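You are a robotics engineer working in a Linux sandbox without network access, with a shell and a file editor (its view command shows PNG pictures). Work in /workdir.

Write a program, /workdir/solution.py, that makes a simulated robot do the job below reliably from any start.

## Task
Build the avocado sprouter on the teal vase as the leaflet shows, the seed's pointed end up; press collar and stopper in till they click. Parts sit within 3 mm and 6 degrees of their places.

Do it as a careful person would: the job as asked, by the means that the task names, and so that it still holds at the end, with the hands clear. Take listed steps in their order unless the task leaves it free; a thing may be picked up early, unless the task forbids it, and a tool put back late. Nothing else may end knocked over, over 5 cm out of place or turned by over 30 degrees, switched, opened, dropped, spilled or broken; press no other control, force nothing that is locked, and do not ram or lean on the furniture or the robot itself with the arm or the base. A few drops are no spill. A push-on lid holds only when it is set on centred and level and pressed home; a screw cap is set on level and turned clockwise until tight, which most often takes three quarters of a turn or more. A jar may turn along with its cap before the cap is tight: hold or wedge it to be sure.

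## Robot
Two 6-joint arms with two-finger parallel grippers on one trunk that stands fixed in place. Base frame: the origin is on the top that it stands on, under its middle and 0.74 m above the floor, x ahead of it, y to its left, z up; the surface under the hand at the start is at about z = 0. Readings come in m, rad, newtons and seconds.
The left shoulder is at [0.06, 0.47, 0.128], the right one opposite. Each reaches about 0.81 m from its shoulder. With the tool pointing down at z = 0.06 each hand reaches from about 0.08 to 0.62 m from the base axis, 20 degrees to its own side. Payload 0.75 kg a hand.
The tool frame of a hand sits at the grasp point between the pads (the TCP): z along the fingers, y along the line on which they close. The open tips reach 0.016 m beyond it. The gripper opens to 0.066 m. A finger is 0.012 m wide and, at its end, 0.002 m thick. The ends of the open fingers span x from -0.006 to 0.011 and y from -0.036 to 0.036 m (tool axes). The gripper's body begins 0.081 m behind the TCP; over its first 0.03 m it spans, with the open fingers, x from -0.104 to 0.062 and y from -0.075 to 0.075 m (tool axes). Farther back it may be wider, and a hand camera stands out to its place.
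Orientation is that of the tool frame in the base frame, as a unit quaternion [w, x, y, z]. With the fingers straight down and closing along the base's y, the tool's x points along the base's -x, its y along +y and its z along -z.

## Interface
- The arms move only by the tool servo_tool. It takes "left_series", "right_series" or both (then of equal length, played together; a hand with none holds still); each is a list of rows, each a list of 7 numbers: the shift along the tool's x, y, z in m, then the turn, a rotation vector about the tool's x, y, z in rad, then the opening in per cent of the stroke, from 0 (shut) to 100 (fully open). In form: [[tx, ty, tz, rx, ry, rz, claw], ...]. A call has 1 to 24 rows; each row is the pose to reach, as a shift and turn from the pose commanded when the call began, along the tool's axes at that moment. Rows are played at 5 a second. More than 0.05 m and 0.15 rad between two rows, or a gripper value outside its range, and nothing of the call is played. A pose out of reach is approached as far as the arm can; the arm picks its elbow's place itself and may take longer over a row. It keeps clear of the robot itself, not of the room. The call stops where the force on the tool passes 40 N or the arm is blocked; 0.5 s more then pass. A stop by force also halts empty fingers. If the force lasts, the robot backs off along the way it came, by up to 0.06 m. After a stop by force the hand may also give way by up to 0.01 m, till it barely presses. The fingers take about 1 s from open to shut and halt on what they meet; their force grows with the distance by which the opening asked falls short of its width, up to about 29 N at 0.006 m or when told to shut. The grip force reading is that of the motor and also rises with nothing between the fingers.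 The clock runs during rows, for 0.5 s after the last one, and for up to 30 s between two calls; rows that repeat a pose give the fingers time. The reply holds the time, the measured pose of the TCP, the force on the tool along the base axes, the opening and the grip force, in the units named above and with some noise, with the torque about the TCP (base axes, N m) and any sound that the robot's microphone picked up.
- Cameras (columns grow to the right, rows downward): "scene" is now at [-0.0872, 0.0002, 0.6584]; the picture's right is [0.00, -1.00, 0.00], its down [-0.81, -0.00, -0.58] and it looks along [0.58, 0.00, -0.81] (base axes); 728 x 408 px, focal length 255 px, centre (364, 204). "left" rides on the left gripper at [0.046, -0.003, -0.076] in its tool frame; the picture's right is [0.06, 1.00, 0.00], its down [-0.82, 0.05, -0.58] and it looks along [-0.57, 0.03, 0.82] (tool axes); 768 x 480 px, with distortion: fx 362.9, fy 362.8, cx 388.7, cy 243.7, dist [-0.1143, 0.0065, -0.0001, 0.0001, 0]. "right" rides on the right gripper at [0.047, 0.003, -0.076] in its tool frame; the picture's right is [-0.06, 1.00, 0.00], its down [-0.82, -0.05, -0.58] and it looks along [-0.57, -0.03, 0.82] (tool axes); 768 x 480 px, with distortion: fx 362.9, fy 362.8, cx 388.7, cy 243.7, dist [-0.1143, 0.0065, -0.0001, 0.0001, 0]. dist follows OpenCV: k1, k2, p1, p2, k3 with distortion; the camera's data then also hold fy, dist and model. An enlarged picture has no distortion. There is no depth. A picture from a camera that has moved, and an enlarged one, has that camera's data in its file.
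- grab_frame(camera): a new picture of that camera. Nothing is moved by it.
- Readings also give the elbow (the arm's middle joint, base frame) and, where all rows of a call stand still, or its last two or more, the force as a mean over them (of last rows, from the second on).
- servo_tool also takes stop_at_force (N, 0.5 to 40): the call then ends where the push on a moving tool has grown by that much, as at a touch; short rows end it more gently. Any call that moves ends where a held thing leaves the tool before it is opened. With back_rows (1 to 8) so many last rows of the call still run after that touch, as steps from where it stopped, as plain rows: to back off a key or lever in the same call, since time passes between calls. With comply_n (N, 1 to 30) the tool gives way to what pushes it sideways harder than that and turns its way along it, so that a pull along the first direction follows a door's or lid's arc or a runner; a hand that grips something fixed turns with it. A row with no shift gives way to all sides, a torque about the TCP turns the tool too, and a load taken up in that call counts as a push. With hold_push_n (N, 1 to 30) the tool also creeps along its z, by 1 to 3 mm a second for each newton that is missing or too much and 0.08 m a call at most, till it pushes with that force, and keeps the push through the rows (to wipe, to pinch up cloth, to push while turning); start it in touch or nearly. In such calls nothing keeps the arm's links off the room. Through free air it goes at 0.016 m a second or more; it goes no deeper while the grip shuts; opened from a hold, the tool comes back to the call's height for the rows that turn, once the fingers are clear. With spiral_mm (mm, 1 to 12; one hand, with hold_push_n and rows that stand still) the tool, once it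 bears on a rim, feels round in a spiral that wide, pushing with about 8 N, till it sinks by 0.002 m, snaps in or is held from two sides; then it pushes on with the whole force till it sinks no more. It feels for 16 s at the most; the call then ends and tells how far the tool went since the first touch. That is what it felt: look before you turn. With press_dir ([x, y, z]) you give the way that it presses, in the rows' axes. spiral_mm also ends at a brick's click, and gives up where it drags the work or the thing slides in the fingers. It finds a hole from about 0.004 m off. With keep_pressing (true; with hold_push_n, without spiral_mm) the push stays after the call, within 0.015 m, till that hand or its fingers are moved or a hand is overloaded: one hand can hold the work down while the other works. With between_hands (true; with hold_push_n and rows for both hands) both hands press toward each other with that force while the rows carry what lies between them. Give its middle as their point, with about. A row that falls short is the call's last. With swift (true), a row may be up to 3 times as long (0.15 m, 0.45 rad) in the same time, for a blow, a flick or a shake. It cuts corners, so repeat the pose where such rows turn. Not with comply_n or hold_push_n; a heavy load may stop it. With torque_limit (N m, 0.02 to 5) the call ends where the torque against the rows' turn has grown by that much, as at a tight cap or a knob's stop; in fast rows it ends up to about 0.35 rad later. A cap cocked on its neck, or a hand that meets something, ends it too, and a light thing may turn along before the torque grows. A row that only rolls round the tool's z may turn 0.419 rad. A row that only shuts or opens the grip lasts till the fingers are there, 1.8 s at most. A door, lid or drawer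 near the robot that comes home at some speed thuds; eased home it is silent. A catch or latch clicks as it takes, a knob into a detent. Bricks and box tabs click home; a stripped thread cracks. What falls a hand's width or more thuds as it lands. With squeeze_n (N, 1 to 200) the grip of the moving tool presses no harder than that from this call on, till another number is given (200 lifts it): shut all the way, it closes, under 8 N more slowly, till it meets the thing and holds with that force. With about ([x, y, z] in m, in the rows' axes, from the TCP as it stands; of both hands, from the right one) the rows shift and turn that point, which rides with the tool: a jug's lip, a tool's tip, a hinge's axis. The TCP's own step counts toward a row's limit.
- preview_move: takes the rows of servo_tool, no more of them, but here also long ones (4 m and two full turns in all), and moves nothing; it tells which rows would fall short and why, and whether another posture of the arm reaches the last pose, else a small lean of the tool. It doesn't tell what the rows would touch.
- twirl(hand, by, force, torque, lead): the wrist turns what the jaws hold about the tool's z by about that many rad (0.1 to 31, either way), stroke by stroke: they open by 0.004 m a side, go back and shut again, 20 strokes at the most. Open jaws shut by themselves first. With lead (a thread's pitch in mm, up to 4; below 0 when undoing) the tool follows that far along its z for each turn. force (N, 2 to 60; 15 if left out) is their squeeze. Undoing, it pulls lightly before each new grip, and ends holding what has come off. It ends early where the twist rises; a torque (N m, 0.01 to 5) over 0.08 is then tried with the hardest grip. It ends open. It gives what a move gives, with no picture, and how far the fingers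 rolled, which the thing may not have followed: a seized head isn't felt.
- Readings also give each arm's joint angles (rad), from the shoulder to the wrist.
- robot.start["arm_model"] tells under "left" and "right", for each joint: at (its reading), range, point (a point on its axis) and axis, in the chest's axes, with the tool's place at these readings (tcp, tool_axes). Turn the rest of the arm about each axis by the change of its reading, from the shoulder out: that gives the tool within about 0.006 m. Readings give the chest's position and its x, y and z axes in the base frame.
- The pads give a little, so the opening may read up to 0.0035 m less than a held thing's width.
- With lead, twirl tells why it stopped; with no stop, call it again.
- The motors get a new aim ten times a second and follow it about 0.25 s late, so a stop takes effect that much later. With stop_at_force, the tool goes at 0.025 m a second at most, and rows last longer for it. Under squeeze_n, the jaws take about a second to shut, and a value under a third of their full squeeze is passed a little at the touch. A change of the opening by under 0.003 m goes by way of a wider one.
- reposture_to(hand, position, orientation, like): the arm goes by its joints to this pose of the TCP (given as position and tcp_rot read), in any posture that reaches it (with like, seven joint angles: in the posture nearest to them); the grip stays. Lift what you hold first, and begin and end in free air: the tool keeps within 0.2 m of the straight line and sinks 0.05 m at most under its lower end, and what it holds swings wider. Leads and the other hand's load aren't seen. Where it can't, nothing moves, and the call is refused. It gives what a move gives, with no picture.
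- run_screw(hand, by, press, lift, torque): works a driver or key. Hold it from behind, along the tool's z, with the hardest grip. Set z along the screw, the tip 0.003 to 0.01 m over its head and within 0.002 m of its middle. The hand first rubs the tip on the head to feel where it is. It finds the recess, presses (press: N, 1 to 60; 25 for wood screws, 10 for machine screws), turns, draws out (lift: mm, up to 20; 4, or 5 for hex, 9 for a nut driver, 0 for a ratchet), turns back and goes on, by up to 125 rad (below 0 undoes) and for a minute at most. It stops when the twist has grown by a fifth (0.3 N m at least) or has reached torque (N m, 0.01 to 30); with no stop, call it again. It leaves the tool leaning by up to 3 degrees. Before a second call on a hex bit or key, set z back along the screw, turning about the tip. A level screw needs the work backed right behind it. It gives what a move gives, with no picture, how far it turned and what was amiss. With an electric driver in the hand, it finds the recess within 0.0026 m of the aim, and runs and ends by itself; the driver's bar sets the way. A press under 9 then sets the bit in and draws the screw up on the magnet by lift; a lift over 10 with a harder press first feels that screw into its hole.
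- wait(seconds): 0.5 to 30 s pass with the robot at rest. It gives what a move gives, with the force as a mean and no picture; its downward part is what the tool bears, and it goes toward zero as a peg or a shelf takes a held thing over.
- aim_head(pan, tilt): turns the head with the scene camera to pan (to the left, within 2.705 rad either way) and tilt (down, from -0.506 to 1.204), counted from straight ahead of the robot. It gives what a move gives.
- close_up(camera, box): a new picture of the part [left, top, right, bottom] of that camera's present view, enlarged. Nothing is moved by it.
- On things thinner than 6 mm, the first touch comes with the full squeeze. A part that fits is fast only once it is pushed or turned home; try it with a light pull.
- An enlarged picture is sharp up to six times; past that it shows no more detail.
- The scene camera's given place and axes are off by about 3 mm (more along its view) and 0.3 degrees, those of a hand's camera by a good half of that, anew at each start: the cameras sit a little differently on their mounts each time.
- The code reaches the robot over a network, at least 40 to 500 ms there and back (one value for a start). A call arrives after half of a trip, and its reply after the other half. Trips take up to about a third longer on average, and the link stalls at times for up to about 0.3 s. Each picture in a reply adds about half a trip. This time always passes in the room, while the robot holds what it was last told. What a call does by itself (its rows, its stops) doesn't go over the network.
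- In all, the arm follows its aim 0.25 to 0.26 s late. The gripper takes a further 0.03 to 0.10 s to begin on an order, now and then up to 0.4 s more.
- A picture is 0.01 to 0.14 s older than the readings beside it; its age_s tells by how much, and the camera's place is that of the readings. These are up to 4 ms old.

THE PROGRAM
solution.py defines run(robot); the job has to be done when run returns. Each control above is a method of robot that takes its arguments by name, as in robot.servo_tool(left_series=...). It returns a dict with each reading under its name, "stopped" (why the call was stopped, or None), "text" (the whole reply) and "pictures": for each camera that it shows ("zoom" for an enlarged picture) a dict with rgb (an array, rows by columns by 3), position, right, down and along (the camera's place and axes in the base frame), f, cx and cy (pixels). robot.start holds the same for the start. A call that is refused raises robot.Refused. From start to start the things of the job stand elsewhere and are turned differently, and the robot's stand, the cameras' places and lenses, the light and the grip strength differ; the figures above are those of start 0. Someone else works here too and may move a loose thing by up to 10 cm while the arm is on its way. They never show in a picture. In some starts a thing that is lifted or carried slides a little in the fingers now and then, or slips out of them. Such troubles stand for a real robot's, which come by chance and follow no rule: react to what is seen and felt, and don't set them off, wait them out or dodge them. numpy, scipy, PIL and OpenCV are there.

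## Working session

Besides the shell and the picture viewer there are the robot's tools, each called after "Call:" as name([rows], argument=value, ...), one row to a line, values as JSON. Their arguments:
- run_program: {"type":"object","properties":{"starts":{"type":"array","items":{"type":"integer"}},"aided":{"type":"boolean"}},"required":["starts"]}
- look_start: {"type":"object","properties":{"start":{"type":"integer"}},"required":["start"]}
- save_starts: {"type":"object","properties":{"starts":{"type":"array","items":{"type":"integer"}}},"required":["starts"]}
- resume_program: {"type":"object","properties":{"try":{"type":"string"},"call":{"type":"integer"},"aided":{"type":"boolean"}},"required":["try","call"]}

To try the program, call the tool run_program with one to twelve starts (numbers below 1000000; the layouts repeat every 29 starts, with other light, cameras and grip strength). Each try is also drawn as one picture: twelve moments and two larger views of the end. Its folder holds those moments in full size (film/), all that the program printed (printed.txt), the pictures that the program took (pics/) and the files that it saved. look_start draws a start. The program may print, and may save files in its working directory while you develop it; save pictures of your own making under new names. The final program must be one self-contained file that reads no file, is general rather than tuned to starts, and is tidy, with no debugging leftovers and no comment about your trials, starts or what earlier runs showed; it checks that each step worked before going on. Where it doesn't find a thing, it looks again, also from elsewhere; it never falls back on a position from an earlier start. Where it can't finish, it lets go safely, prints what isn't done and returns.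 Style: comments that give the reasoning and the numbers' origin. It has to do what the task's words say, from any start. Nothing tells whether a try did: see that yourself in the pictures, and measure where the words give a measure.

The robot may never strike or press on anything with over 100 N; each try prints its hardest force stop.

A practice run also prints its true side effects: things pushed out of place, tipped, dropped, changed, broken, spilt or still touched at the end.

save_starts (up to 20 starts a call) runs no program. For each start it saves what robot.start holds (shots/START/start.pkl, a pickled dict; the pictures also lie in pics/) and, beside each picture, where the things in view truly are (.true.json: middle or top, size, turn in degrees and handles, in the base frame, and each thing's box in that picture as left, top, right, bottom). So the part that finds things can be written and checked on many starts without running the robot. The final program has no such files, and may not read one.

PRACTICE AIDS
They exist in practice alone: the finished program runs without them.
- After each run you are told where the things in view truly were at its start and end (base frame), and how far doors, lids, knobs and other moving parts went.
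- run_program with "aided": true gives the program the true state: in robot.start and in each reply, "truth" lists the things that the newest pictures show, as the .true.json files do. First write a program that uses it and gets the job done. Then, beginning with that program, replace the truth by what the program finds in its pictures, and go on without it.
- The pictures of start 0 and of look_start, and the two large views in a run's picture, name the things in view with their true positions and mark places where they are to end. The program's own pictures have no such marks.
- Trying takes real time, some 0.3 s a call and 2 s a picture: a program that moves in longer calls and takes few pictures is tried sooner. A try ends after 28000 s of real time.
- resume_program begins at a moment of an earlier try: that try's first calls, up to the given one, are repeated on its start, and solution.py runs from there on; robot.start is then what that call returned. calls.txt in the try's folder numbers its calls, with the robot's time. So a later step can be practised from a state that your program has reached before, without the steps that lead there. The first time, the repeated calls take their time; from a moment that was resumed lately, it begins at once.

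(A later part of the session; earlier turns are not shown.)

```bash
cd /workdir && cat src/90_job.py src/60_room.py
```

```text
# ------------------------------------------------------------------ the job

# Newtons beyond the arm's friction: a touch, and a press that is twice what a catch needs.
TOUCH, PRESS = 4, 16
# A part counts as seated inside these, which leaves the task's 3 mm and 6 degrees room
# for the error of measuring.
SEATED = 2.3 * MM, 4.5 * DEG
# The fits have 0.6 to 0.8 mm of play, which the arm hits only by luck, so a part is stirred
# as it meets the rim. For each peck: how far it is aimed towards the shoulder, since the arm
# yields outwards as it pushes down, and the radius of the stir.
PECKS = np.array([(0.6, 1.1), (1.2, 1.5), (0.2, 1.9)]) * MM
CENTRED = np.array([0.6, 0.6, 1.2]) * MM
# The openings that put both fingertips on a part's top; on the collar they clear the cradle.
SPANS = {COLLAR: 50.5 * MM, DOME: 17.5 * MM, STOPPER: 0.0}
ATTEMPTS = 12  # moves for any one part; righting and handing it over can take four


def seated(body, seat):
    return length(body.middle - seat.middle) < SEATED[0] and angle_between(body.axis, UP) < SEATED[1]


class Job:
    def __init__(self, robot):
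        self.link = Link(robot)
        self.scout = Scout(self.link)
        self.room, self.arms = self.scout.room, self.scout.arms
        self.poise = None  # the arm that has last worked on the vase, and its tool's axes
        self.trying = None  # the hand pose of the step under way

    def carrier(self):
        return next((arm for arm in self.arms if arm.load), None)

    def clicks_due(self):
        return sum(shape in CLICKING for shape in self.room.built)

    def clicked(self):
        """Whether the catch of the part that is being mounted has already taken."""
        return self.link.clicks > self.clicks_due()

    # ---- measuring with the hand's camera

    def sight_load(self, arm, view):
        """Measure how the held part now sits in the fingers."""
        p, R = arm.pose
        if arm.load.shape is SEED:
            # The pads, left and right in the picture, flatten its 34 mm by 1.4 mm.
            view = view.narrowed(p + R @ PAD, 0.958)
        # It can slide along the pads and swing about the line between them.
        body = refit(arm.load.carried(p, R), [view], R * [MM, 0.5 * MM, 0.7 * MM],
                     R * [DEG, 1.5 * DEG, DEG], np.outer(np.arange(-30, 31, 10) * DEG, R[:, 1]),
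                     plane=R.T[::2])
        show(view, [body], "load")  # DEBUG
        log("  load", np.round((body.within(p, R).middle - arm.load.middle) / MM, 1), np.round(np.cross(arm.load.axis, body.within(p, R).axis) / DEG, 1), round(body.score, 2), arm.width, truth(body))  # DEBUG
        if not arm.holding:
            raise Setback(f"the {body.shape.name} slipped out of the fingers")
        if body.score > 0.7 * FOUND:
            arm.load = body.within(p, R)

    def look_past_load(self, arm, target):
        """A picture of the held part and of where it goes, with the part measured and masked."""
        view = arm.look_at(arm.load.carried(*arm.pose), Body(COLLAR, target.p))
        self.sight_load(arm, view)
        if not target.shape.glass:
            view.open[grown(view.covered(arm.load.carried(*arm.pose).surface()), 2)] = 0
        return view

    def sight_pile(self, member, views):
        """Find the pile, and then within its play this member of it."""
        room = self.room
        pile = refit(room.pile(), views, np.array([2, 2, 1]) * MM, 0.15 * DEG, [0 * UP], room.perched())
        show(views[-1], [pile], "seat")  # DEBUG
        if pile.score < FOUND:
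            raise Setback("the vase is no longer where it was")
        room.enter(pile)
        found = fit(room.bodies[member], views, np.array([0.6, 0.6, 0.2]) * MM, 0.15 * DEG, MM,
                    room.near(member, pile.p))
        log("  seat", member.name, np.round(pile.p / MM, 1), round(pile.score, 2), np.round((found.p - room.bodies[member].p) / MM, 1), round(found.score, 2), truth(found))  # DEBUG
        room.enter(found)

    def sight_seat(self, shape, views):
        self.sight_pile(SEATS[shape][0], views)
        return self.room.seat(shape)

    def inspect(self, arm, R):
        """Look at the next part on the vase, and count it as built if it is in its seat."""
        room, self.poise = self.room, (arm, R)
        shape = PARTS[len(room.built)]
        view = arm.look_at(room.seat(shape), Body(COLLAR, room.seat(shape).at(-0.01)))
        seat, body = self.sight_seat(shape, [view]), self.scout.on_pile(shape, view)
        show(view, [body], "set")  # DEBUG
        log("  set", np.round((body.middle - seat.middle) / MM, 1), np.round(body.axis[:2] / DEG, 1), round(body.score, 2), truth(body))  # DEBUG
        if body.score < FOUND:
            raise Setback(f"the {shape.name} is not on the vase")
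        room.enter(body)
        if shape in CLICKING:
            # Until it is pressed, a part rests on its catch, 1.2 mm high.
            home = self.clicked() or seated(body, Body(shape, seat.at(1.2 * MM)))
        else:
            home = seated(body, seat)
        if home:
            room.enter(Body(shape, np.r_[body.middle[:2], seat.p[2]]))
            room.built.append(shape)
        else:  # DEBUG
            note("  NOT SEATED", shape.name)  # DEBUG
        return home

    # ---- taking and setting parts

    def pick(self, arm, body, R, wary):
        """Take a loose part with the tool's axes near R and lift it clear. Tells whether it
        has; a close look may show that another grip is needed, or none."""
        shape, scout, room = body.shape, self.scout, self.room
        arm.opening, self.trying = STROKE, (grip_place(body, R), R)
        scout.go(arm, arm.inverse(grip_place(body, R) - R[:, 2] * standoff(shape), R), wary)
        scout.calibration.learn(arm, arm.look())
        if body not in room.perched():
            view = arm.look_at(body)
            room.enter(scout.recognise(body, view, 12 * MM))
            show(view, [room.bodies[shape]], "standoff")  # DEBUG
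        elif self.inspect(arm, R):
            return False
        found = room.bodies[shape]
        log("  standoff", np.round((found.middle - body.middle) / MM, 1), np.round(found.axis, 2), round(found.score, 2), truth(found))  # DEBUG
        if found.score < FOUND:
            raise Setback(f"the {shape.name} is no longer where it was")
        if angle_between(found.axis, body.axis) > 25 * DEG:
            return False
        # The pads close square to the part's axis, however it leans or lies.
        R = swing(R[:, 1], unit(R[:, 1] - found.axis * (found.axis @ R[:, 1]))) @ R
        p = grip_place(found, R)
        near = p - 0.6 * R[:, 2] * standoff(shape)
        arm.opening = jaws_for(shape)
        arm.glide(near, R)
        arm.settle(arm.tip((near, R)), R, 2 * MM)
        arm.glide(p + 1.5 * MM * UP, R, 0.025)
        log("  arrive", np.round((arm.pose[0] - p) / MM, 1))  # DEBUG
        arm.settle(arm.tip((p, R)), R, 0.8 * MM)
        arm.grip(0.0)
        log("  width", arm.width)  # DEBUG
        if not -6 * MM < arm.width - 2 * shape.radius < 2 * MM:
            arm.grip(jaws_for(shape))
            raise Setback(f"the fingers did not close on the {shape.name}")
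        arm.load = room.bodies.pop(shape).within(*arm.pose)
        arm.load.p[1] -= arm.load.middle[1]  # closing centres it
        arm.glide(arm.pose[0] + (lift_over(room, found) + 20 * MM) * UP, R)
        self.sight_load(arm, arm.look_at(arm.load.carried(*arm.pose)))
        return True

    @staticmethod
    def aim_for(arm, target, R):
        """The hand's pose, near the axes R, that brings the held part to the target."""
        if angle_between(R @ arm.load.axis, target.axis) > 10 * DEG:
            raise Slid(f"the {target.shape.name} has swung in the fingers")
        R = swing(R @ arm.load.axis, target.axis) @ R
        return target.p - R @ arm.load.p, R

    def lower(self, arm, goal, R, stir=0.0, push=TOUCH, clicks=1):
        """Bring the tip down to goal in short steps that keep it centred, or until it meets
        that push or so many more catches click. Gives the height that is left."""
        clicks += self.link.clicks
        friction, lead, height = arm.force[2], arm.aim - arm.read, np.inf
        for _ in range(20):
            miss = goal - arm.tip()
            if height + miss[2] > MM:  # still sinking freely
                friction, lead = min(arm.force[2], friction + 2), arm.aim - arm.read
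            height = -miss[2]
            log("   lower", np.round(-miss / MM, 1), "tilt", round(arm.tilt(arm.joints, R) / DEG, 1), "push", round(arm.force[2] - max(friction, 2), 1), self.link.clicks)  # DEBUG
            if height < 0.7 * MM or arm.force[2] > max(friction, 2) + push or self.link.clicks >= clicks:
                break
            arm.nudge(np.r_[0.5 * miss[:2], -np.clip(height, 1.2 * MM, 3 * MM)], R, stir)
        # Left pressing, the hand would jump down as the fingers open.
        if arm.force[2] > friction + 1.5:
            arm.play([arm.read + lead] * 2)
        return height

    def let_go(self, arm, R):
        shape = arm.load.shape
        self.room.enter(arm.load.carried(*arm.pose))
        arm.load = None
        arm.grip(jaws_for(shape))
        arm.glide(arm.pose[0] - R[:, 2] * standoff(shape), R, 0.03)

    def set_down(self, arm, target, wary):
        """Put the held part on the table."""
        R = best_setting(self.room, arm, arm.load, target)[1]
        p, R = self.trying = self.aim_for(arm, target, R)
        self.scout.go(arm, arm.inverse(p + 20 * MM * UP, R), wary)
        self.look_past_load(arm, target)
        p, R = self.aim_for(arm, target, R)
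        arm.glide(p + 5 * MM * UP, R, 0.025)
        self.lower(arm, target.p, R)
        self.let_go(arm, R)

    def peck(self, arm, seat, R, inward, stir):
        """One try at bringing the held part into its seat. Tells whether it is in."""
        log("  peck", seat.shape.name, inward, stir)  # DEBUG
        if seat.shape is SEED:  # its bowl is wide and does not centre it
            self.lower(arm, seat.at(3 * MM), R)
            arm.settle(seat.at(2 * MM), R, CENTRED)
            return self.lower(arm, seat.p, R) < 1.5 * MM and length((arm.tip() - seat.p)[:2]) < 1.2 * MM
        mouth = seat.at(plug_depth(seat.shape)) - inward * heading(arm.joints[0])
        arm.settle(mouth + 2 * MM * UP, R, CENTRED)
        # A part that has only met the chamfer stops within 2 mm of the rim.
        left = self.lower(arm, mouth - 4.2 * MM * UP, R, stir)
        if left > 1.2 * MM or self.clicked():
            return self.clicked()
        # Pressed through the grip, a catch is levered open again, so the part stops short of it.
        self.lower(arm, np.r_[arm.tip()[:2], seat.p[2] + 1.5 * MM * (seat.shape in CLICKING)], R)
        return self.clicked() or (arm.tip() - seat.p)[2] < 3.5 * MM

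    def mount(self, arm, seat):
        """Put the held part in its seat, and see whether it has stayed there."""
        shape, room = seat.shape, self.room
        p, R = self.trying = self.aim_for(arm, seat, best_setting(room, arm, arm.load, seat)[1])
        rise, depth = lift_over(room, seat), plug_depth(shape)
        # The hand first stands where the camera has the whole rim in view beside the part.
        hover = p + UP * (rise + 15 * MM)
        aside = np.clip((seat.at(depth) - hover) @ R[:, 0] - 0.022, -0.035, 0.035) * R[:, 0] * [1, 1, 0]
        postures = arm.inverse(hover + np.outer([1, 0.5, 0], aside), R)
        self.scout.go(arm, [*postures[room.admits(arm, postures, 8 * MM)], postures[-1]][0])
        overview = self.look_past_load(arm, seat)
        seat = self.sight_seat(shape, [overview])
        p, R = self.aim_for(arm, seat, R)
        arm.glide(p + UP * (rise + 10 * MM), R)
        arm.settle(seat.at(rise + 10 * MM), R, 2.5 * MM)
        # From this posture the elbow and wrist alone bring the part home, upright.
        entry = arm.flexed(arm.inverse(p, R), UP * (depth + 5 * MM))
        if arm.tilt(entry, R) > MOST_TILT:
            entry = arm.inverse(p + UP * (depth + 5 * MM), R)
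        arm.glide(*arm.forward(entry), 0.025)
        for inward, stir in PECKS:
            arm.settle(seat.at(depth + 5 * MM), R, 3 * MM)
            seat = self.sight_seat(shape, [overview, self.look_past_load(arm, seat)])
            R = self.aim_for(arm, seat, R)[1]
            self.args = arm, seat, R, depth  # DEBUG
            snapshot(self)  # DEBUG
            if self.peck(arm, seat, R, inward, stir):
                self.let_go(arm, R)
                self.inspect(arm, R)
                return
            note("  peck failed", shape.name, np.round((arm.tip() - seat.p) / MM, 1))  # DEBUG
        arm.glide(arm.pose[0] + UP * (rise + 10 * MM), R, 0.025)
        room.shunned.append(self.trying)

    def press(self):
        """Press on the pile with the fingertips until its catches have clicked."""
        room, (arm, R) = self.room, self.poise
        shape = [shape for shape in room.built if shape in SPANS][-1]
        tip = min(FINGER[:2] @ R.T, key=lambda corner: corner[2])
        summit = room.bodies[room.built[-1]].at(room.built[-1].height)
        self.scout.go(arm, arm.inverse(summit + 18 * MM * UP - tip, R))
        self.sight_pile(shape, [arm.look_at(room.bodies[shape], Body(COLLAR, summit - 0.03 * UP))])
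        p = room.bodies[shape].at(shape.height) - tip
        arm.grip(SPANS[shape])
        arm.glide(p + 8 * MM * UP, R, 0.025)
        top = arm.tip((p, R))
        arm.settle(top + 5 * MM * UP, R, 1.5 * CENTRED)
        self.lower(arm, top - 4 * MM * UP, R, 0.0, PRESS, self.clicks_due() - self.link.clicks)
        arm.glide(summit + 25 * MM * UP - tip, R, 0.025)

    # ---- the order of work

    def advance(self, wary):
        """One move of the next part towards its seat."""
        room, shape, arm = self.room, PARTS[len(self.room.built)], self.carrier()
        if arm is None:
            self.stand_clear()
            if wary:
                self.scout.confirm()
            body = room.where(shape)
            move = plan_move(room, holds_on(room, body), room.seat(shape))
            arm = move.arm
            note(shape.name, arm.side, round(move.cost, 2), "pitch", round(np.arcsin(move.R[2, 0]) / -DEG), np.round(move.target.p, 3))  # DEBUG
            if not self.pick(arm, body, move.R, wary):
                return
        self.deliver(arm, room.seat(shape) if arm.load.shape is shape else None, wary)

    def deliver(self, arm, seat, wary):
        """Bring the held part to this seat if there is one and the hold serves, else to the table."""
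        target = plan_move(self.room, [Move(0, arm, None, arm.load, None)], seat).target
        if target is seat:
            self.mount(arm, seat)
        else:
            self.set_down(arm, target, wary)

    def stand_clear(self):
        for arm in self.arms:
            self.scout.park(arm)

    def regroup(self):
        """After a setback: both arms out of the way, and a fresh look at everything."""
        if arm := self.carrier():
            arm.grip(0.0)
            if not arm.holding:
                arm.load = None
        self.stand_clear()
        self.scout.survey()
        self.scout.look_round()

    def complete(self):
        """The last look, with the hands clear."""
        self.stand_clear()
        view = self.scout.zoom_on(self.room.pile())
        self.sight_pile(VASE, [view])
        self.scout.take_stock(view)
        for shape in self.room.built:  # DEBUG
            body = self.scout.on_pile(shape, view)  # DEBUG
            log("final", shape.name, np.round((body.middle - self.room.seat(shape).middle) / MM, 1), np.round(body.axis[:2] / DEG, 1), round(body.score, 2), truth(body))  # DEBUG
        return len(self.room.built) == len(PARTS)

    def build(self):
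        """Work until all is done or one step has failed too often; gives the last setback."""
        room, attempts, upset, trouble = self.room, Counter(), False, None
        while max(attempts.values(), default=0) < ATTEMPTS:
            stage = len(room.built), self.link.clicks < self.clicks_due()
            attempts[stage] += 1
            self.trying = None
            try:
                if not any(arm.calibrated for arm in self.arms):
                    self.scout.begin()
                elif upset:
                    self.regroup()
                upset = False
                snapshot(self)  # DEBUG
                if self.link.clicks < self.clicks_due() and attempts[stage] <= 5 and not self.carrier():
                    note("press")  # DEBUG
                    self.press()
                elif len(room.built) < len(PARTS):
                    self.advance(wary=attempts[stage] < ATTEMPTS - 3)
                elif self.complete():
                    return None
            except Setback as setback:
                note("Setback:", setback)  # DEBUG
                upset, trouble = not isinstance(setback, Slid), setback
                if upset and self.trying:
                    room.shunned.append(self.trying)
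        return trouble

    def wind_up(self, trouble):
        """Put down whatever is still held, clear the hands away and tell what is not done."""
        for _ in range(3):
            with suppress(Setback):
                if (arm := self.carrier()) and arm.holding:
                    self.deliver(arm, None, False)
                self.stand_clear()
        undone = [f"the {shape.name} is not in its place" for shape in PARTS[len(self.room.built):]]
        if self.link.clicks < self.clicks_due():
            undone.append("a catch has not clicked")
        if trouble:
            undone.append(f"last setback: {trouble}")
        print("Not done: " + "; ".join(undone) if undone else "The sprouter is built.")


def run(robot):
    robot = Spy(robot)  # DEBUG
    job = Job(robot)
    robot.job = job  # DEBUG
    job.wind_up(job.build())


# ------------------------------------------------------------------ keeping clear

TRAY_HALF = np.array([90, 120]) * MM
TRAY_FLOOR, TRAY_RIM, TRAY_WALL = 5 * MM, 14.5 * MM, 8 * MM
LEAFLET_WIDTH, LEAFLET_DEPTH, LEAFLET_TOP, LEAFLET_SLOPE = 0.42, 0.2, 0.265, 60 * DEG
WALL_AHEAD, WALL_RIGHT = 0.61, -0.625  # the table stands in a corner of the room
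# Joints with the hand high over the arm's own side of the table, out of the head's view.
PARKED = np.array([0, -0.45, 1.55, 0, 1.7, 0])
STRAY = 0.1  # how far someone else may move a loose thing
POLE_FOOT, ARM_FOOT = 0.055, 0.11
POLE = np.array([[0, 0, 0], [-0.13, 0, 0.65]])  # the mast that carries the head
# Balls (x, y, z, radius in mm) round the gripper's rail, its camera, the bracket opposite
# and its motor, in the tool frame; read off pictures of the hand.
GRIPPER = np.array(
    [(x, y, -92, 17) for x in (-20, -2, 16) for y in range(-62, 63, 25)]
    + [(51, 0, -84, 14), (-80, 0, -122, 33), (-45, 0, -135, 18)]
    + [(0, 0, z, 36) for z in (-130, -165, -200)]) * MM


def box_gap(local, half):
    """Signed distance to a box about the origin, in any number of dimensions."""
    beyond = np.abs(local) - half
    return length(np.maximum(beyond, 0)) + np.minimum(beyond.max(-1), 0)


def drum_gap(points, foot, axis, radius, height):
    along = (points - foot) @ axis
    out = length(points - foot - along[..., None] * axis)
    return box_gap(np.stack([out, along - height / 2], -1), [radius, height / 2])


def rod_gap(points, start, end, radius):
    share = np.clip((points - start) @ (end - start) / length(end - start) ** 2, 0, 1)
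    return length(points - start - share[..., None] * (end - start)) - radius


def finger_balls(opening):
    """Points along the edges of both fingers, closest at the tips, and their carriages."""
    shares = np.array([0, 0.08, 0.17, 0.3, 0.45, 0.62, 0.8, 1])[:, None, None]
    points = (FINGER[:4] + shares * (FINGER[4:8] - FINGER[:4])).reshape(-1, 3)
    balls = np.r_[np.c_[points, np.zeros(len(points))],
                  np.array([(-10, 10, -65, 17), (15, 10, -65, 17)]) * MM] + [0, opening / 2, 0, 0]
    return np.r_[balls, balls * [1, -1, 1, 1]]


def body_balls(body):
    """Points round a body's foot, waist and top."""
    ring = heading(np.arange(8) * np.pi / 4) @ swing(UP, body.axis).T * body.shape.radius
    points = np.concatenate([ring + body.at(share * body.shape.height) for share in (0, 0.5, 1)])
    return np.c_[points, np.zeros(len(points))]


class Room:
    """What is known to stand on the table, and how near an arm comes to it."""

    def __init__(self, arms):
        self.arms = arms
        self.bodies = {}  # by shape; a held part is its arm's load instead
        self.built = []  # the parts that are on the vase
        self.tray = None  # its middle and its axes
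        self.leaflet = None  # the middle of its front edge and its axes
        self.shunned = []  # hand poses from which a step has failed

    def enter(self, body):
        """Note where a part is or, for a pile, all of its members."""
        if isinstance(body.shape, Pile):
            for shape, member in body.shape.members.items():
                self.bodies[shape] = Body(shape, body.at(member.p[2]))
        else:
            self.bodies[body.shape] = body

    def where(self, shape):
        if shape not in self.bodies:
            raise Setback(f"the {shape.name} was not found")
        return self.bodies[shape]

    def pile(self):
        return Body(Pile(self.built), self.where(VASE).p * [1, 1, 0])

    def seat(self, shape):
        """The part in its place."""
        support, height = SEATS[shape]
        p = self.where(support).at(height)
        if shape is SEED:  # it has room to make up for half the play of the parts below it
            p[:2] = (p[:2] + self.where(VASE).p[:2]) / 2
        return Body(shape, p)

    def loose(self):
        """The parts that lie about, in the leaflet's order."""
        return [self.bodies[shape] for shape in PARTS[len(self.built):] if shape in self.bodies]

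    def perched(self):
        """Those of them that are on the vase without being in their seats."""
        return [body for body in self.loose() if body.middle[2] > VASE.height - 0.02]

    def loads(self):
        return [arm.load.carried(*arm.pose) for arm in self.arms if arm.load]

    def lacks(self, shape):
        return shape not in [*self.bodies, *(load.shape for load in self.loads())]

    def near(self, shape, point):
        """The other things that could hide a part at this point."""
        return [body for body in self.bodies.values()
                if body.shape is not shape and length(body.middle - point) < 0.25]

    def beyond_tray(self, points):
        if self.tray is None:
            return 1 + 0 * points[..., 2]
        return box_gap(((points - self.tray[0]) @ self.tray[1])[..., :2], TRAY_HALF)

    def floor(self, points):
        """The height of what a part at these points stands on."""
        return TRAY_FLOOR * (self.beyond_tray(points) < 0)

    def gaps(self, points, skip=(), stray=0.0):
        """Distance from points to the nearest thing other than the table and the arms' links."""
        gaps = [WALL_AHEAD - points[..., 0], points[..., 1] - WALL_RIGHT,
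                drum_gap(points, POLE[0], UP, POLE_FOOT, 0.035), rod_gap(points, *POLE, 0.035)]
        for arm in self.arms:
            foot = arm.shoulder * [1, 1, 0]
            gaps += [drum_gap(points, foot, UP, ARM_FOOT, 0.012), drum_gap(points, foot, UP, 0.075, 0.15)]
        for shape, body in self.bodies.items():
            if shape not in skip:
                gaps += [drum_gap(points, body.at(low), body.axis, radius, high - low)
                         for radius, low, high in shape.drums]
            if stray:
                gaps.append(drum_gap(points, body.middle * [1, 1, 0], UP, shape.radius + stray,
                                     body.surface()[:, 2].max() - 15 * MM))
        across_rim = np.stack([self.beyond_tray(points) + TRAY_WALL / 2, points[..., 2]], -1)
        gaps.append(box_gap(across_rim, [TRAY_WALL / 2, TRAY_RIM]))
        if self.leaflet is not None:
            local = (points - self.leaflet[0]) @ self.leaflet[1]
            gaps.append(np.maximum(
                local @ [-np.sin(LEAFLET_SLOPE), 0, np.cos(LEAFLET_SLOPE)],
                box_gap(local - [LEAFLET_DEPTH / 2, 0, 0],
                        [LEAFLET_DEPTH / 2, LEAFLET_WIDTH / 2, LEAFLET_TOP])))
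        return np.min(gaps, 0)

    @staticmethod
    def balls(arm, q, opening, load=None):
        """For each row of true joints, the middles of balls that hold arm, hand and load,
        and their radii."""
        # The fingers are placed to a millimetre; the rest is given 6 mm more.
        in_hand = np.concatenate([finger_balls(opening), GRIPPER + [0, 0, 0, 6 * MM]]
                                 + ([body_balls(load)] if load else []))
        joints, _, tool = arm.frames(q)
        hand = joints[..., 3:, :] + in_hand[:, :3] @ np.swapaxes(tool, -1, -2)
        shares = np.linspace(0.2, 1, 6)[:, None]
        links = [joints[..., i:i + 1, :] * (1 - shares) + joints[..., i + 1:i + 2, :] * shares
                 for i in (0, 1)]
        # The upper arm's lower half stands over its own foot and can meet nothing.
        # Its top is crooked, and the crook stands out behind the elbow.
        crook = arm.shoulder + (about_z(q[..., :1]) @ about_y(q[..., 1:2]))[..., 2] * arm.links[0]
        points = np.concatenate([hand, links[0][..., 3:, :], links[1], crook], -2)
        return points, np.r_[in_hand[:, 3], [0.045] * 9, 0.055]

    def ball_gaps(self, arm, q, opening, load=None, skip=(), stray=0.0):
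        points, radii = self.balls(arm, q, opening, load)
        gaps = np.minimum(self.gaps(points, skip, stray), points[..., 2] - self.floor(points))
        for other in self.arms:
            if other is not arm:
                joints = other.frames(other.joints)[0]
                for start, end, radius in zip(joints, joints[1:], (0.05, 0.05, 0.11)):
                    gaps = np.minimum(gaps, rod_gap(points, start, end, radius))
        return gaps - radii

    def clearance(self, arm, q, stray=0.0):
        """The least gap round the arm and its hand as that now is."""
        return self.ball_gaps(arm, q, max(arm.opening, arm.width), arm.load, (), stray).min(-1)

    def admits(self, arm, q, margin):
        return (arm.leeway(q) > 0) & (self.clearance(arm, q) > margin)

    @staticmethod
    def guard_gap(arm, q):
        """How far the hand is from the zones round its arm's foot and the mast's, which the
        robot keeps it out of. They go by the readings, and are mapped to about a centimetre
        with preview_move."""
        p, R = arm.nominal.forward(arm.read_joints(q))
        balls = np.r_[finger_balls(STROKE), GRIPPER]
        points = p[..., None, :] + balls[:, :3] @ np.swapaxes(R, -1, -2)
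        return (np.minimum(drum_gap(points, arm.nominal.shoulder * [1, 1, 0], UP, 0.108, 0.095),
                           drum_gap(points, POLE[0], UP, 0.05, 0.066)) - balls[:, 3]).min(-1)

    def shafts(self, arm, q):
        """Clear straight ways up from q, of several lengths. Where there are not 10 cm to
        rise, they go back along the fingers or aslant."""
        (p, R), runs = arm.forward(q), []
        for way in (UP, -R[:, 2], *(UP + 0.6 * heading(np.arange(6) * np.pi / 3))):
            path = np.r_[[q], arm.inverse(p + np.outer(np.arange(1, 26) * 0.01, way), R)]
            gaps, leeway = self.clearance(arm, path), arm.leeway(path)
            # Close to a thing or to a joint's end, a shaft only has to come no closer.
            clear = (gaps > min(gaps[0] - MM, 5 * MM)) & (leeway > min(leeway[0] - 0.01, 0))
            runs.append(path[:np.cumprod(clear).sum()])
        run = max(runs, key=lambda run: min(len(run), 10))
        return [run[:count] for count in np.unique(np.minimum([1, 3, 6, 10, 14, 19, 26], len(run)))]

    def route(self, arm, goal):
        """The shortest clear way found to the true joints goal, and its speed. Its first leg
        goes up and across, if need be drawn in, and its second comes down."""
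        ways, downs = [], self.shafts(arm, goal)
        for up in self.shafts(arm, arm.joints):
            for down in downs:
                a, b = up[-1], down[-1]
                high = [np.r_[q[0], PARKED[1:5], (a[5] + b[5]) / 2] for q in (a, b)]
                arches = [[(a + b) / 2 + [0, -lift, fold, 0, 0, 0]]
                          for lift, fold in ((0, 0), (0.1, 0), (0.25, 0), (0.25, 0.25), (0.5, 0.4))]
                ways += [(up, np.array([a, *vias, b]), down[::-1])
                         for vias in (*arches, [np.mean(high, 0)], high) if arm.leeway(vias[0]) > 0]

        def effort(way):
            """The way's length; a load is best carried low, from where a fall does least harm."""
            p = arm.forward(np.r_[way[0][:1], way[1], way[2][-1:]])[0]
            return length(np.diff(p, axis=0)) @ (1 + bool(arm.load) * 10 * (p[1:, 2] + p[:-1, 2]))

        ways.sort(key=effort)
        # Where it can, the arm passes over all places that a thing may have been moved to.
        # At speed the soft joints cut corners by up to 2 cm.
        for stray, margin, speed in ((STRAY, 25 * MM, 0.15), (0, 25 * MM, 0.15), (0, 12 * MM, 0.06)):
            for up, across, down in ways:
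                ends = self.clearance(arm, across[[0, -1]], stray)
                if ends.min() < 0:
                    continue
                path = between(across, 0.03)
                run = np.r_[0, np.cumsum(length(np.diff(arm.forward(path)[0], axis=0)))]
                ramps = np.minimum(ends[0] + 0.3 * run, ends[1] + 0.3 * (run[-1] - run))
                if (self.clearance(arm, path, stray) > np.minimum(margin, ramps - MM)).all():
                    log("  route", arm.side, stray, margin, len(up), len(across), len(down))  # DEBUG
                    return np.r_[up, across], down, speed
        raise Setback(f"no clear way for the {arm.side} arm")
```

```bash
cd /workdir && cat src/50_calib.py dev/tail.py dev/z2.py dev/lib.py dev/ed.py; ls runs | tail -30
```

```text
# ------------------------------------------------------------------ calibration on the wood grain

MAP_LOW, MAP_COUNT = np.array([-0.1, -0.64]), (760, 1180)  # the table, in cells of 1 mm
SCENE_DOUBT = np.repeat([3 * MM, 0.3 * DEG], 3)  # the scene camera's, from the data sheet

Record = namedtuple("Record", "arm read rays places firm whiten")


def tints(view):
    """Red over green and green over blue as logarithms, which shade leaves alone, and where
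    the picture is bright enough to tell them."""
    colour = blur(view.rgb.astype(np.float32), 1.0) + 2
    return np.log(colour[..., :2] / colour[..., 1:]), (colour.max(2) > 42) & (view.open > 0)


def wood_tint(view, places):
    """The tint that this camera gives the table; colours are judged against it."""
    tint, bright = tints(view)
    values = sample(np.dstack([tint, bright]).astype(np.float32), view.project(places[None]))[0]
    values = values[values[:, 2] > 0.99, :2]
    return np.median(values, 0) if len(values) > 50 else None


def on_map(image, places):
    return sample(image, (places[..., 1::-1] - np.float32(MAP_LOW[::-1])) / MM)


def grain(view, wood, cells, pose=None):
    """The wood's grain as seen at the cells of a millimetre grid, and where it is seen."""
    pixels = view.project(cells, pose)
    seen = (sample(wood, pixels) > 0.99).astype(np.float32)

    def mean(image, width):
        return blur(image * seen, width) / np.maximum(blur(seen, width), 1e-3)

    # The grain's lines lie some 8 mm apart; shadows are broader and noise is finer.
    shade = sample(view.log.mean(2), pixels)
    lines = mean(shade, 1.2) - mean(shade, 5)
    return lines * seen / np.sqrt(mean(lines ** 2, 15) + 0.005 ** 2), seen


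def bare_wood(view):
    tint, bright = tints(view)
    wood = bright & (np.abs(tint - view.wood) < [0.14, 0.3]).all(2)
    return cv2.erode(wood.astype(np.float32), np.ones((7, 7), np.uint8))


class Calibration:
    """The hands truly stand degrees off their readings. Matching the table's grain in hand
    pictures against the scene camera's map of it gives all cameras' and joints' errors."""

    def __init__(self, arms):
        self.arms = arms
        self.scene_errors = np.zeros(6)
        self.records = []
        self.wood = {}  # by camera
        self.eye = self.lines = self.seen = self.bare = None

    def chart(self, plan, bare):
        """Make the map, from a picture that has not been corrected yet."""
        keep("chart", plan, bare)  # DEBUG
        self.eye = plan.p
        self.lines, self.seen = grain(plan, bare_wood(plan) * bare, plan.cells)
        self.bare = plan.cells[::8, ::8][self.seen[::8, ::8] > 0]

    def correct(self, view):
        """Give a picture of the scene camera its calibrated pose."""
        view.p, view.R = view.p + self.scene_errors[:3], turn(self.scene_errors[3:]) @ view.R
        view.wood = self.wood.get("scene")
        return view

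    def _true_places(self, places, errors):
        """Where places on the map truly lie."""
        errors = errors[..., None, :]
        return on_plane(self.eye + errors[..., :3], apply(turn(errors[..., 3:]), places - self.eye))

    def drift(self, place):
        """How far the table's true place lies from this place on the map."""
        place = place[None] * [1, 1, 0]
        return (self._true_places(place, self.scene_errors) - place)[0]

    @staticmethod
    def _patch(pose):
        """A grid on the table below a hand camera."""
        p, R = pose
        half = min(0.24, 1.4 * p[2])
        return level_grid(p[:2] + R[:2, 2] * p[2] - half, [int(2 * half / MM)] * 2, MM)

    def _search(self, view, wood, pivot, doubt):
        """The likeliest pose of a camera that is off about its TCP by doubt times 4 degrees and
        8 mm. One line of grain is much like the next, so thousands of random poses each climb
        to a better match of their own, and the worse ones drop out round by round."""
        cells = self._patch((view.p, view.R))
        lines = grain(view, wood, cells)[0] * on_map(self.seen, cells)
        chance = np.random.default_rng(len(self.records))
        picks = chance.permutation(np.flatnonzero(np.abs(lines) > 0.8))[:400]
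        if len(picks) < 400:
            return view.p, view.R
        rays, signs = cells.reshape(-1, 3)[picks] - view.p, np.sign(lines.ravel()[picks])
        focus = view.p + rays.mean(0)  # turns about this point keep the middle of a match

        def poses(changes):
            R = turn(changes[:, 3:])
            return focus + changes[:, :3] + R @ (view.p - focus), R

        def likeness(changes, count):
            scores = []
            for batch in np.array_split(changes.reshape(-1, 6), 1 + changes.size // 12000):
                p, R = map(np.float32, poses(batch))
                places = on_plane(p[:, None], np.float32(rays[:count]) @ np.swapaxes(R, 1, 2))
                scores.append(on_map(self.lines, places) @ signs[:count])
            return np.concatenate(scores).reshape(changes.shape[:-1])

        changes = chance.normal(size=(100000, 6)) * np.repeat([8 * MM, 4 * DEG], 3)
        changes *= doubt * np.linspace(0, 1.5, len(changes))[:, None] ** 0.25
        changes[:, :3] += np.cross(changes[:, 3:], focus - pivot) - self.drift(focus)
        changes = changes[np.argsort(-likeness(changes, 120))[:3000]]
        strides = np.outer(np.linspace(0, 1, 8), np.repeat([1.8 * MM, 0.6 * DEG], 3))
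        while len(changes) > 1:
            brood = changes[:, None] + chance.normal(size=(len(changes), 8, 6)) * strides
            scores = likeness(brood, 400)
            better = np.argsort(-scores.max(1))[:int(0.6 * len(changes))]
            changes = brood[better, scores[better].argmax(1)]
        p, R = poses(changes)
        return p[0], R[0] @ view.R

    def _align(self, view, wood, pose):
        """Slide the picture onto the map. Gives how alike they then are and, for each tile of
        the table, a ray of the camera, its place on the map and how firmly the grain fixes it."""
        p, R = pose
        for soften in (2.5, 1.2, 0.6):
            cells = self._patch((p, R))
            lines, seen = grain(view, wood, cells, (p, R))
            mine, theirs = (np.dstack([image, *np.gradient(image, MM)])
                            for image in (blur(lines, soften), blur(self.lines, soften)))
            theirs = np.dstack([theirs, self.seen])
            use = cv2.erode(seen, np.ones((5, 5), np.uint8))[::3, ::3] > 0
            if use.sum() < 600:
                return 0.0, None
            mine, rays = mine[::3, ::3][use], (cells[::3, ::3][use] - p) @ R
            for _ in range(8):
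                way = rays @ R.T
                places = on_plane(p, way)
                there = on_map(theirs, places[None])[0]
                miss = mine[:, 0] - there[:, 0]
                weight = (there[:, 3] > 0.99) / (1 + (miss / 0.7) ** 2)
                rows = []
                for slope in (mine[:, 1:3], there[:, 1:3]):
                    slope = np.c_[slope, -(slope * way[:, :2]).sum(1) / way[:, 2]]
                    rows.append(np.c_[slope, np.cross(places - p, slope)])
                # Slopes that the two pictures do not share are noise. Left in, they would
                # brake the slide along the grain, where the true slopes are slight.
                shared, odd = (rows[0] + rows[1]) / 2, (rows[0] - rows[1]) / 2
                firm, noise = (shared.T * weight) @ shared, (odd.T * weight) @ odd
                most = np.abs(np.linalg.eigvals(np.linalg.solve(firm + np.eye(6), noise))).max()
                step = np.linalg.solve(firm - noise * 0.85 / max(most, 0.85) + np.eye(6),
                                       shared.T @ (weight * miss))
                p, R = p + step[:3], turn(step[3:]) @ R
                if p[2] < 0.02 or length(p - pose[0]) > 0.06:
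                    return 0.0, None
        if np.count_nonzero(weight) < 600:
            return 0.0, None
        tiles = np.unique(np.floor(places[:, :2] / (len(cells) * MM / 8)), axis=0,
                          return_inverse=True)[1].ravel()
        ties = []
        for tile in np.flatnonzero(np.bincount(tiles, weight > 0) > 40):
            at = (tiles == tile) & (weight > 0)
            if np.corrcoef(mine[at, 0], there[at, 0])[0, 1] < 0.7:
                continue
            firm = (mine[at, 1:3].T * weight[at]) @ there[at, 1:3]
            values, ways = np.linalg.eigh((firm + firm.T) / 2)
            values = np.maximum(values, 0.01 * abs(values[1]))
            pull = (mine[at, 1:3] + there[at, 1:3]).T @ (weight * miss)[at] / 2
            place = places[at].mean(0)
            doubt = np.sqrt(4 / values + (0.15 * MM) ** 2)
            ties.append(((place - p) @ R, place + np.r_[ways @ (pull @ ways / values), 0],
                         (ways / doubt).T))
        if len(ties) < 6:
            return 0.0, None
        alike = np.corrcoef(mine[weight > 0, 0], there[weight > 0, 0])[0, 1]
        return alike, [np.array(column) for column in zip(*ties)]

    def learnt(self, arm):
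        return sum(record.arm is arm for record in self.records)

    def learn(self, arm, view):
        """Add a hand picture to the calibration, if its grain is recognised."""
        keep("learn", arm.side, view, arm.mount, arm.remount)  # DEBUG
        if self.wood.get(arm.side) is None:
            self.wood[arm.side] = wood_tint(view, self.bare)
        view.wood = self.wood[arm.side]
        if view.wood is None:
            return
        wood = bare_wood(view)
        # Three pictures tie an arm down to a few millimetres.
        doubt = 1.0 if self.learnt(arm) < 3 else 0.3
        alike, ties = self._align(view, wood, self._search(view, wood, arm.pose[0], doubt))
        log("learn", arm.side, round(alike, 2), len(ties[0]) if ties else 0, end=" ")  # DEBUG
        if alike < 0.7:  # a true match gives about 0.9
            log()  # DEBUG
            return
        rays, places, firm = ties
        # The joint model leaves about 0.3 mm and 0.05 degrees of each pose unexplained.
        nudges = np.diag([0.3 * MM] * 3 + [0.05 * DEG] * 3)[:, None]
        way = rays @ view.R.T
        loose = apply(firm, (on_plane(view.p + nudges[..., :3], apply(turn(nudges[..., 3:]), way))
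                             - on_plane(view.p, way))[..., :2]).reshape(6, -1)
        values, ways = np.linalg.eigh(np.eye(loose.shape[1]) + loose.T @ loose)
        self.records.append(Record(arm, view.read, rays, places, firm,
                                   ways / np.sqrt(values) @ ways.T))
        # A match that is a whole line off leaves ten times the gaps that a true one does.
        while self.records and max(gaps := self._solve()) > 1.5:
            log("DROP", np.round(gaps, 1), end=" ")  # DEBUG
            del self.records[np.argmax(gaps)]
        p0, R0 = arm.camera(view.read)  # DEBUG
        log("moved", np.round((p0 - view.p) / MM, 1), np.round(turn_vector(R0 @ view.R.T) / DEG, 2), "rms", np.round(gaps[-1], 2), np.round(max(gaps), 2))  # DEBUG

    def _misses(self, errors):
        """Per record and row of errors, the weighted gaps between its rays and their places."""
        own = dict(zip(self.arms, np.split(errors[:, 6:], 2, 1)))
        for arm, read, rays, places, firm, whiten in self.records:
            p, R = arm.camera(read, own[arm])
            gap = on_plane(p[:, None], rays @ np.swapaxes(R, 1, 2)) \
                - self._true_places(places, errors[:, :6])
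            yield apply(firm, gap[..., :2]).reshape(len(errors), -1) @ whiten

    def _solve(self):
        """Fit all errors to all records; gives the mean gap that is left in each."""
        doubt = np.r_[SCENE_DOUBT, ARM_DOUBT, ARM_DOUBT]
        state = np.concatenate([self.scene_errors] + [arm.errors for arm in self.arms]) / doubt
        probes = np.r_[np.zeros((1, len(state))), np.eye(len(state)) * 1e-3]
        for _ in range(8):
            parts = list(self._misses((state + probes) * doubt))
            misses = np.concatenate(parts, 1)
            slopes = (misses[1:] - misses[0]) / 1e-3
            weighted = slopes / np.sqrt(1 + misses[0] ** 2)
            step = np.linalg.solve(weighted @ slopes.T + np.eye(len(state)),
                                   -weighted @ misses[0] - state)
            state += step
            if np.abs(step).max() < 0.005:
                break
        self.scene_errors, *own = np.split(state * doubt, [6, 6 + len(ARM_DOUBT)])
        for arm, errors in zip(self.arms, own):
            arm.adopt(errors)
        return [np.sqrt(np.mean(part[0] ** 2)) for part in parts]


import pickle, time
CALLS=[0]; TRUTH={}; QUIET=[False]; SPY=[None]
TN={'vase':'sprouting vase','collar':'cork collar','cradle':'seed cradle','seed':'avocado seed','dome':'glass dome','stopper':'vent stopper'}
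np.set_printoptions(suppress=True,linewidth=200)
def log(*a,**k):
    with open('log.txt','a') as f: print(*a,file=f,**k)
def note(*a):
    print(f'[{CALLS[0]}]',*a); log(f'[{CALLS[0]}]',*a)
def pack(v):
    if not isinstance(v,View): return v
    d={k:x for k,x in v.__dict__.items() if k not in('log','cells')}
    d['rgb']=np.uint8(v.rgb) if v.rgb.dtype==np.uint8 else np.float16(v.rgb); d['open']=np.uint8(v.open); return d
def keep(*a):
    with open('keep.pkl','ab') as f: pickle.dump([pack(x) for x in a],f)
class Spy:
    def __init__(self,r): SPY[0]=self; self.r=r; self.start=r.start; self.Refused=r.Refused; keep('start',{k:v for k,v in r.start.items()})
    def __getattr__(self,n):
        def f(**k):
            CALLS[0]+=1; out=getattr(self.r,n)(**k)
            if out.get('pictures'): TRUTH.clear()
            for t in out.get('truth',[]) or []: TRUTH[t['name']]=t
            if out.get('heard') or out.get('stopped'): note('   heard',out.get('heard'),'stopped',out.get('stopped'))
            if 'short' in out.get('text',''): note([l for l in out['text'].split('\n') if 'short' in l])
            return out
        return f
def truth(b):
    t=TRUTH.get(TN[b.shape.name]); me=f"mine {np.round(b.middle/MM,1)} {angle_between(b.axis,UP)/DEG:.1f}"
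    return '| '+me if t is None else f"| true {t['centre']} tilt {t['tilt']} "+me
def show(v,bodies,tag):
    im=(255*(v.rgb[...,::-1]/255.)**.7).astype(np.uint8).copy()
    im[cv2.Canny(np.uint8(v.open*255),50,100)>0]=(255,0,255)
    for b in bodies:
        for u in v.project(b.edges(v)[0]): cv2.circle(im,tuple(int(x) for x in u*16),18,(0,255,0),-1,cv2.LINE_AA,4)
    cv2.imwrite(f'dbg_{CALLS[0]:03d}_{tag}.jpg',im)
    room=SPY[0].job.room; B=lambda b:('pile' if isinstance(b.shape,Pile) else b.shape.name,b.p,b.axis,b.score)
    d=pack(v); d['rgb']=cv2.imencode('.png',d['rgb'])[1]; d['open']=cv2.imencode('.png',d['open'])[1]
    pickle.dump((d,[B(b) for b in bodies],[B(b) for b in room.bodies.values()],len(room.built),dict(TRUTH)),open(f'dbg_{CALLS[0]:03d}_{tag}.pkl','wb'))
import os
def snapshot(job):
    G={id(v):k for k,v in Job.__init__.__globals__.items() if isinstance(v,Shape) or isinstance(v,type) and v.__module__==Job.__module__}
    class P(pickle.Pickler):
        def persistent_id(s,o):
            if id(o) in G: return ('g',G[id(o)])
            if isinstance(o,Spy): return ('robot',0)
            if isinstance(o,np.ndarray) and o.size>200000:
                n=f'big_{id(o)}.npy'
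                if not os.path.exists(n): np.save(n,o)
                return ('f',n)
    with open(f'state_{CALLS[0]}.pkl','wb') as f: P(f).dump(job)
def restore(robot):
    d,c=open('/workdir/dev/resume.txt').read().split(); CALLS[0]=int(c)
    class U(pickle.Unpickler):
        def persistent_load(s,p): return Job.__init__.__globals__[p[1]] if p[0]=='g' else robot if p[0]=='robot' else np.load(f'/workdir/runs/{d}/{p[1]}')
    job=U(open(f'/workdir/runs/{d}/state_{c}.pkl','rb')).load()
    for a in job.arms: a.play([a.aim])
    return job

def run(robot):
    robot=Spy(robot); job=restore(robot); robot.job=job
    arm,seat,R,depth=job.args; room=job.room
    u=heading(arm.joints[0]); M=np.array([u,np.cross(UP,u),UP])
    def see(tag):
        old=room.seat(SEED); pre=arm.tip()-old.p
        job.sight_seat(SEED,[job.look_past_load(arm,old)]); c=room.bodies[CRADLE].at(6*MM)
        print(tag,'by readings',np.round(M@pre/MM,1),'seen',np.round(M@(arm.tip()-c)/MM,1),round(room.bodies[CRADLE].score,2),round(arm.load.score,2),'wound',np.round(arm.wound*1e3,1))
        return Body(SEED,c)
    for k in range(3):
        job.lower(arm,seat.at(4*MM),R); seat=see('at 4')
        arm.settle(seat.at(2*MM),R,CENTRED); seat=see('at 2')
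        job.lower(arm,seat.at(0.3*MM),R); seat=see('down')
        load=arm.load
        arm.grip(jaws_for(SEED))
        v=arm.look_at(seat,Body(COLLAR,seat.at(-0.01))); job.sight_seat(SEED,[v]); b=job.scout.on_pile(SEED,v); c=room.bodies[CRADLE].at(6*MM)
        print('open',np.round(M@(b.p-c)/MM,1),np.round(M@(b.middle-Body(SEED,c).middle)/MM,1),round(b.score,2),'tip',np.round(M@(arm.tip()-c)/MM,1))
        p=arm.pose[0]; arm.glide(p-R[:,2]*standoff(SEED),R,0.03)
        v=arm.look_at(seat,Body(COLLAR,seat.at(-0.01))); job.sight_seat(SEED,[v]); b=job.scout.on_pile(SEED,v); c=room.bodies[CRADLE].at(6*MM)
        print('away',np.round(M@(b.p-c)/MM,1),np.round(M@(b.middle-Body(SEED,c).middle)/MM,1),round(b.score,2))
        if k==2: break
        arm.load=None; p=grip_place(b,R); arm.glide(p+1.5*MM*UP,R,0.025); arm.settle(arm.tip((p,R)),R,0.8*MM); arm.grip(0.0); arm.load=load
        arm.glide(arm.pose[0]+25*MM*UP,R); seat=Body(SEED,c); arm.settle(seat.at(18*MM),R,3*MM); seat=see('at 18'); R=job.aim_for(arm,seat,R)[1]
import pickle,glob,sys,time,json,os
for f in sorted(glob.glob('/workdir/src/*.py')): exec(compile(open(f).read(),f,'exec'))
sys.path.insert(0,'/workdir'); from mont import mont
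np.set_printoptions(precision=2,suppress=True,linewidth=200)
def loadpic(f):
    d=json.load(open(f[:-4]+'.json')); d['rgb']=cv2.imread(f)[...,::-1].copy(); return d
def mkview(d):
    v=View.__new__(View); v.__dict__.update(d); v.open=v.open.astype(np.float32); v.log=np.log(v.rgb.astype(np.float32)+12); return v
def draw(v,bodies,crop=None,size=420,gam=0.8):
    im=(255*(v.rgb[...,::-1]/255.)**gam).astype(np.uint8)
    if crop is None: c=v.size/2; k=1; W,H=v.size
    else: c=v.project(crop[0]); k=size/2/(crop[1]*v.scale(crop[0])); W=H=size
    M=np.array([[k,0,W/2-k*c[0]],[0,k,H/2-k*c[1]]]); im=cv2.warpAffine(im,M,(int(W),int(H)),flags=cv2.INTER_CUBIC)
    op=cv2.warpAffine(v.open,M,(int(W),int(H)))>.5; im[cv2.Canny(op.astype(np.uint8)*255,50,100)>0]=(255,0,255)
    for b in bodies:
        P,_=b.edges(v,[o for o in bodies if o is not b])
        for u in v.project(P)@M[:,:2].T+M[:,2]: cv2.circle(im,tuple(np.int32(u*16)),12,(0,255,0),-1,cv2.LINE_AA,4)
    return im
NAMES={'sprouting vase':VASE,'cork collar':COLLAR,'seed cradle':CRADLE,'avocado seed':SEED,'glass dome':DOME,'vent stopper':STOPPER}
def layout(d):
    s=int(d.rstrip('/').split('start')[-1]) if isinstance(d,str) else d
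    return {t['name']:t for f in glob.glob(f'/workdir/shots/{s%29}/pics/*.true.json') for t in json.load(open(f))['things']}
def log(*a,**k): pass
def state(run,c):
    class U(pickle.Unpickler):
        def persistent_load(s,p): return globals()[p[1]] if p[0]=='g' else None if p[0]=='robot' else np.load(f'/workdir/runs/{run}/{p[1]}')
    return U(open(f'/workdir/runs/{run}/state_{c}.pkl','rb')).load()
def states(run): return sorted(int(f.split('_')[-1][:-4]) for f in glob.glob(f'/workdir/runs/{run}/state_*.pkl'))
def shown(f):
    d,bs,rb,n,T=pickle.load(open(f,'rb')); d['rgb']=cv2.imdecode(d['rgb'],1); d['open']=cv2.imdecode(d['open'],0)
    S={s.name:s for s in (VASE,*PARTS)}; S['pile']=Pile(PARTS[:n]); B=lambda t:Body(S[t[0]],*t[1:])
    room=Room([]); room.built=list(PARTS[:n])
    for t in rb: room.enter(B(t))
    sc=Scout.__new__(Scout); sc.room=room
    return mkview(d),[B(t) for t in bs],sc,T
def sub(f,a,b):
    f='/workdir/src/'+f; s=open(f).read(); assert s.count(a)==1,(f,a,s.count(a)); open(f,'w').write(s.replace(a,b))
def cut(f,a,b,new):
    f='/workdir/src/'+f; s=open(f).read(); i=s.index(a); j=len(s) if b is None else s.index(b,i); open(f,'w').write(s[:i]+new+s[j:])
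041_start87
041_start88
041_start89
042_start16
043_start119
043_start120
043_start121
043_start122
043_start123
043_start124
043_start125
043_start126
043_start127
043_start128
043_start129
043_start132
044_start130
044_start131
044_start133
044_start134
044_start135
044_start136
044_start137
044_start138
044_start139
044_start140
044_start141
044_start142
045_start130
046_start142
```

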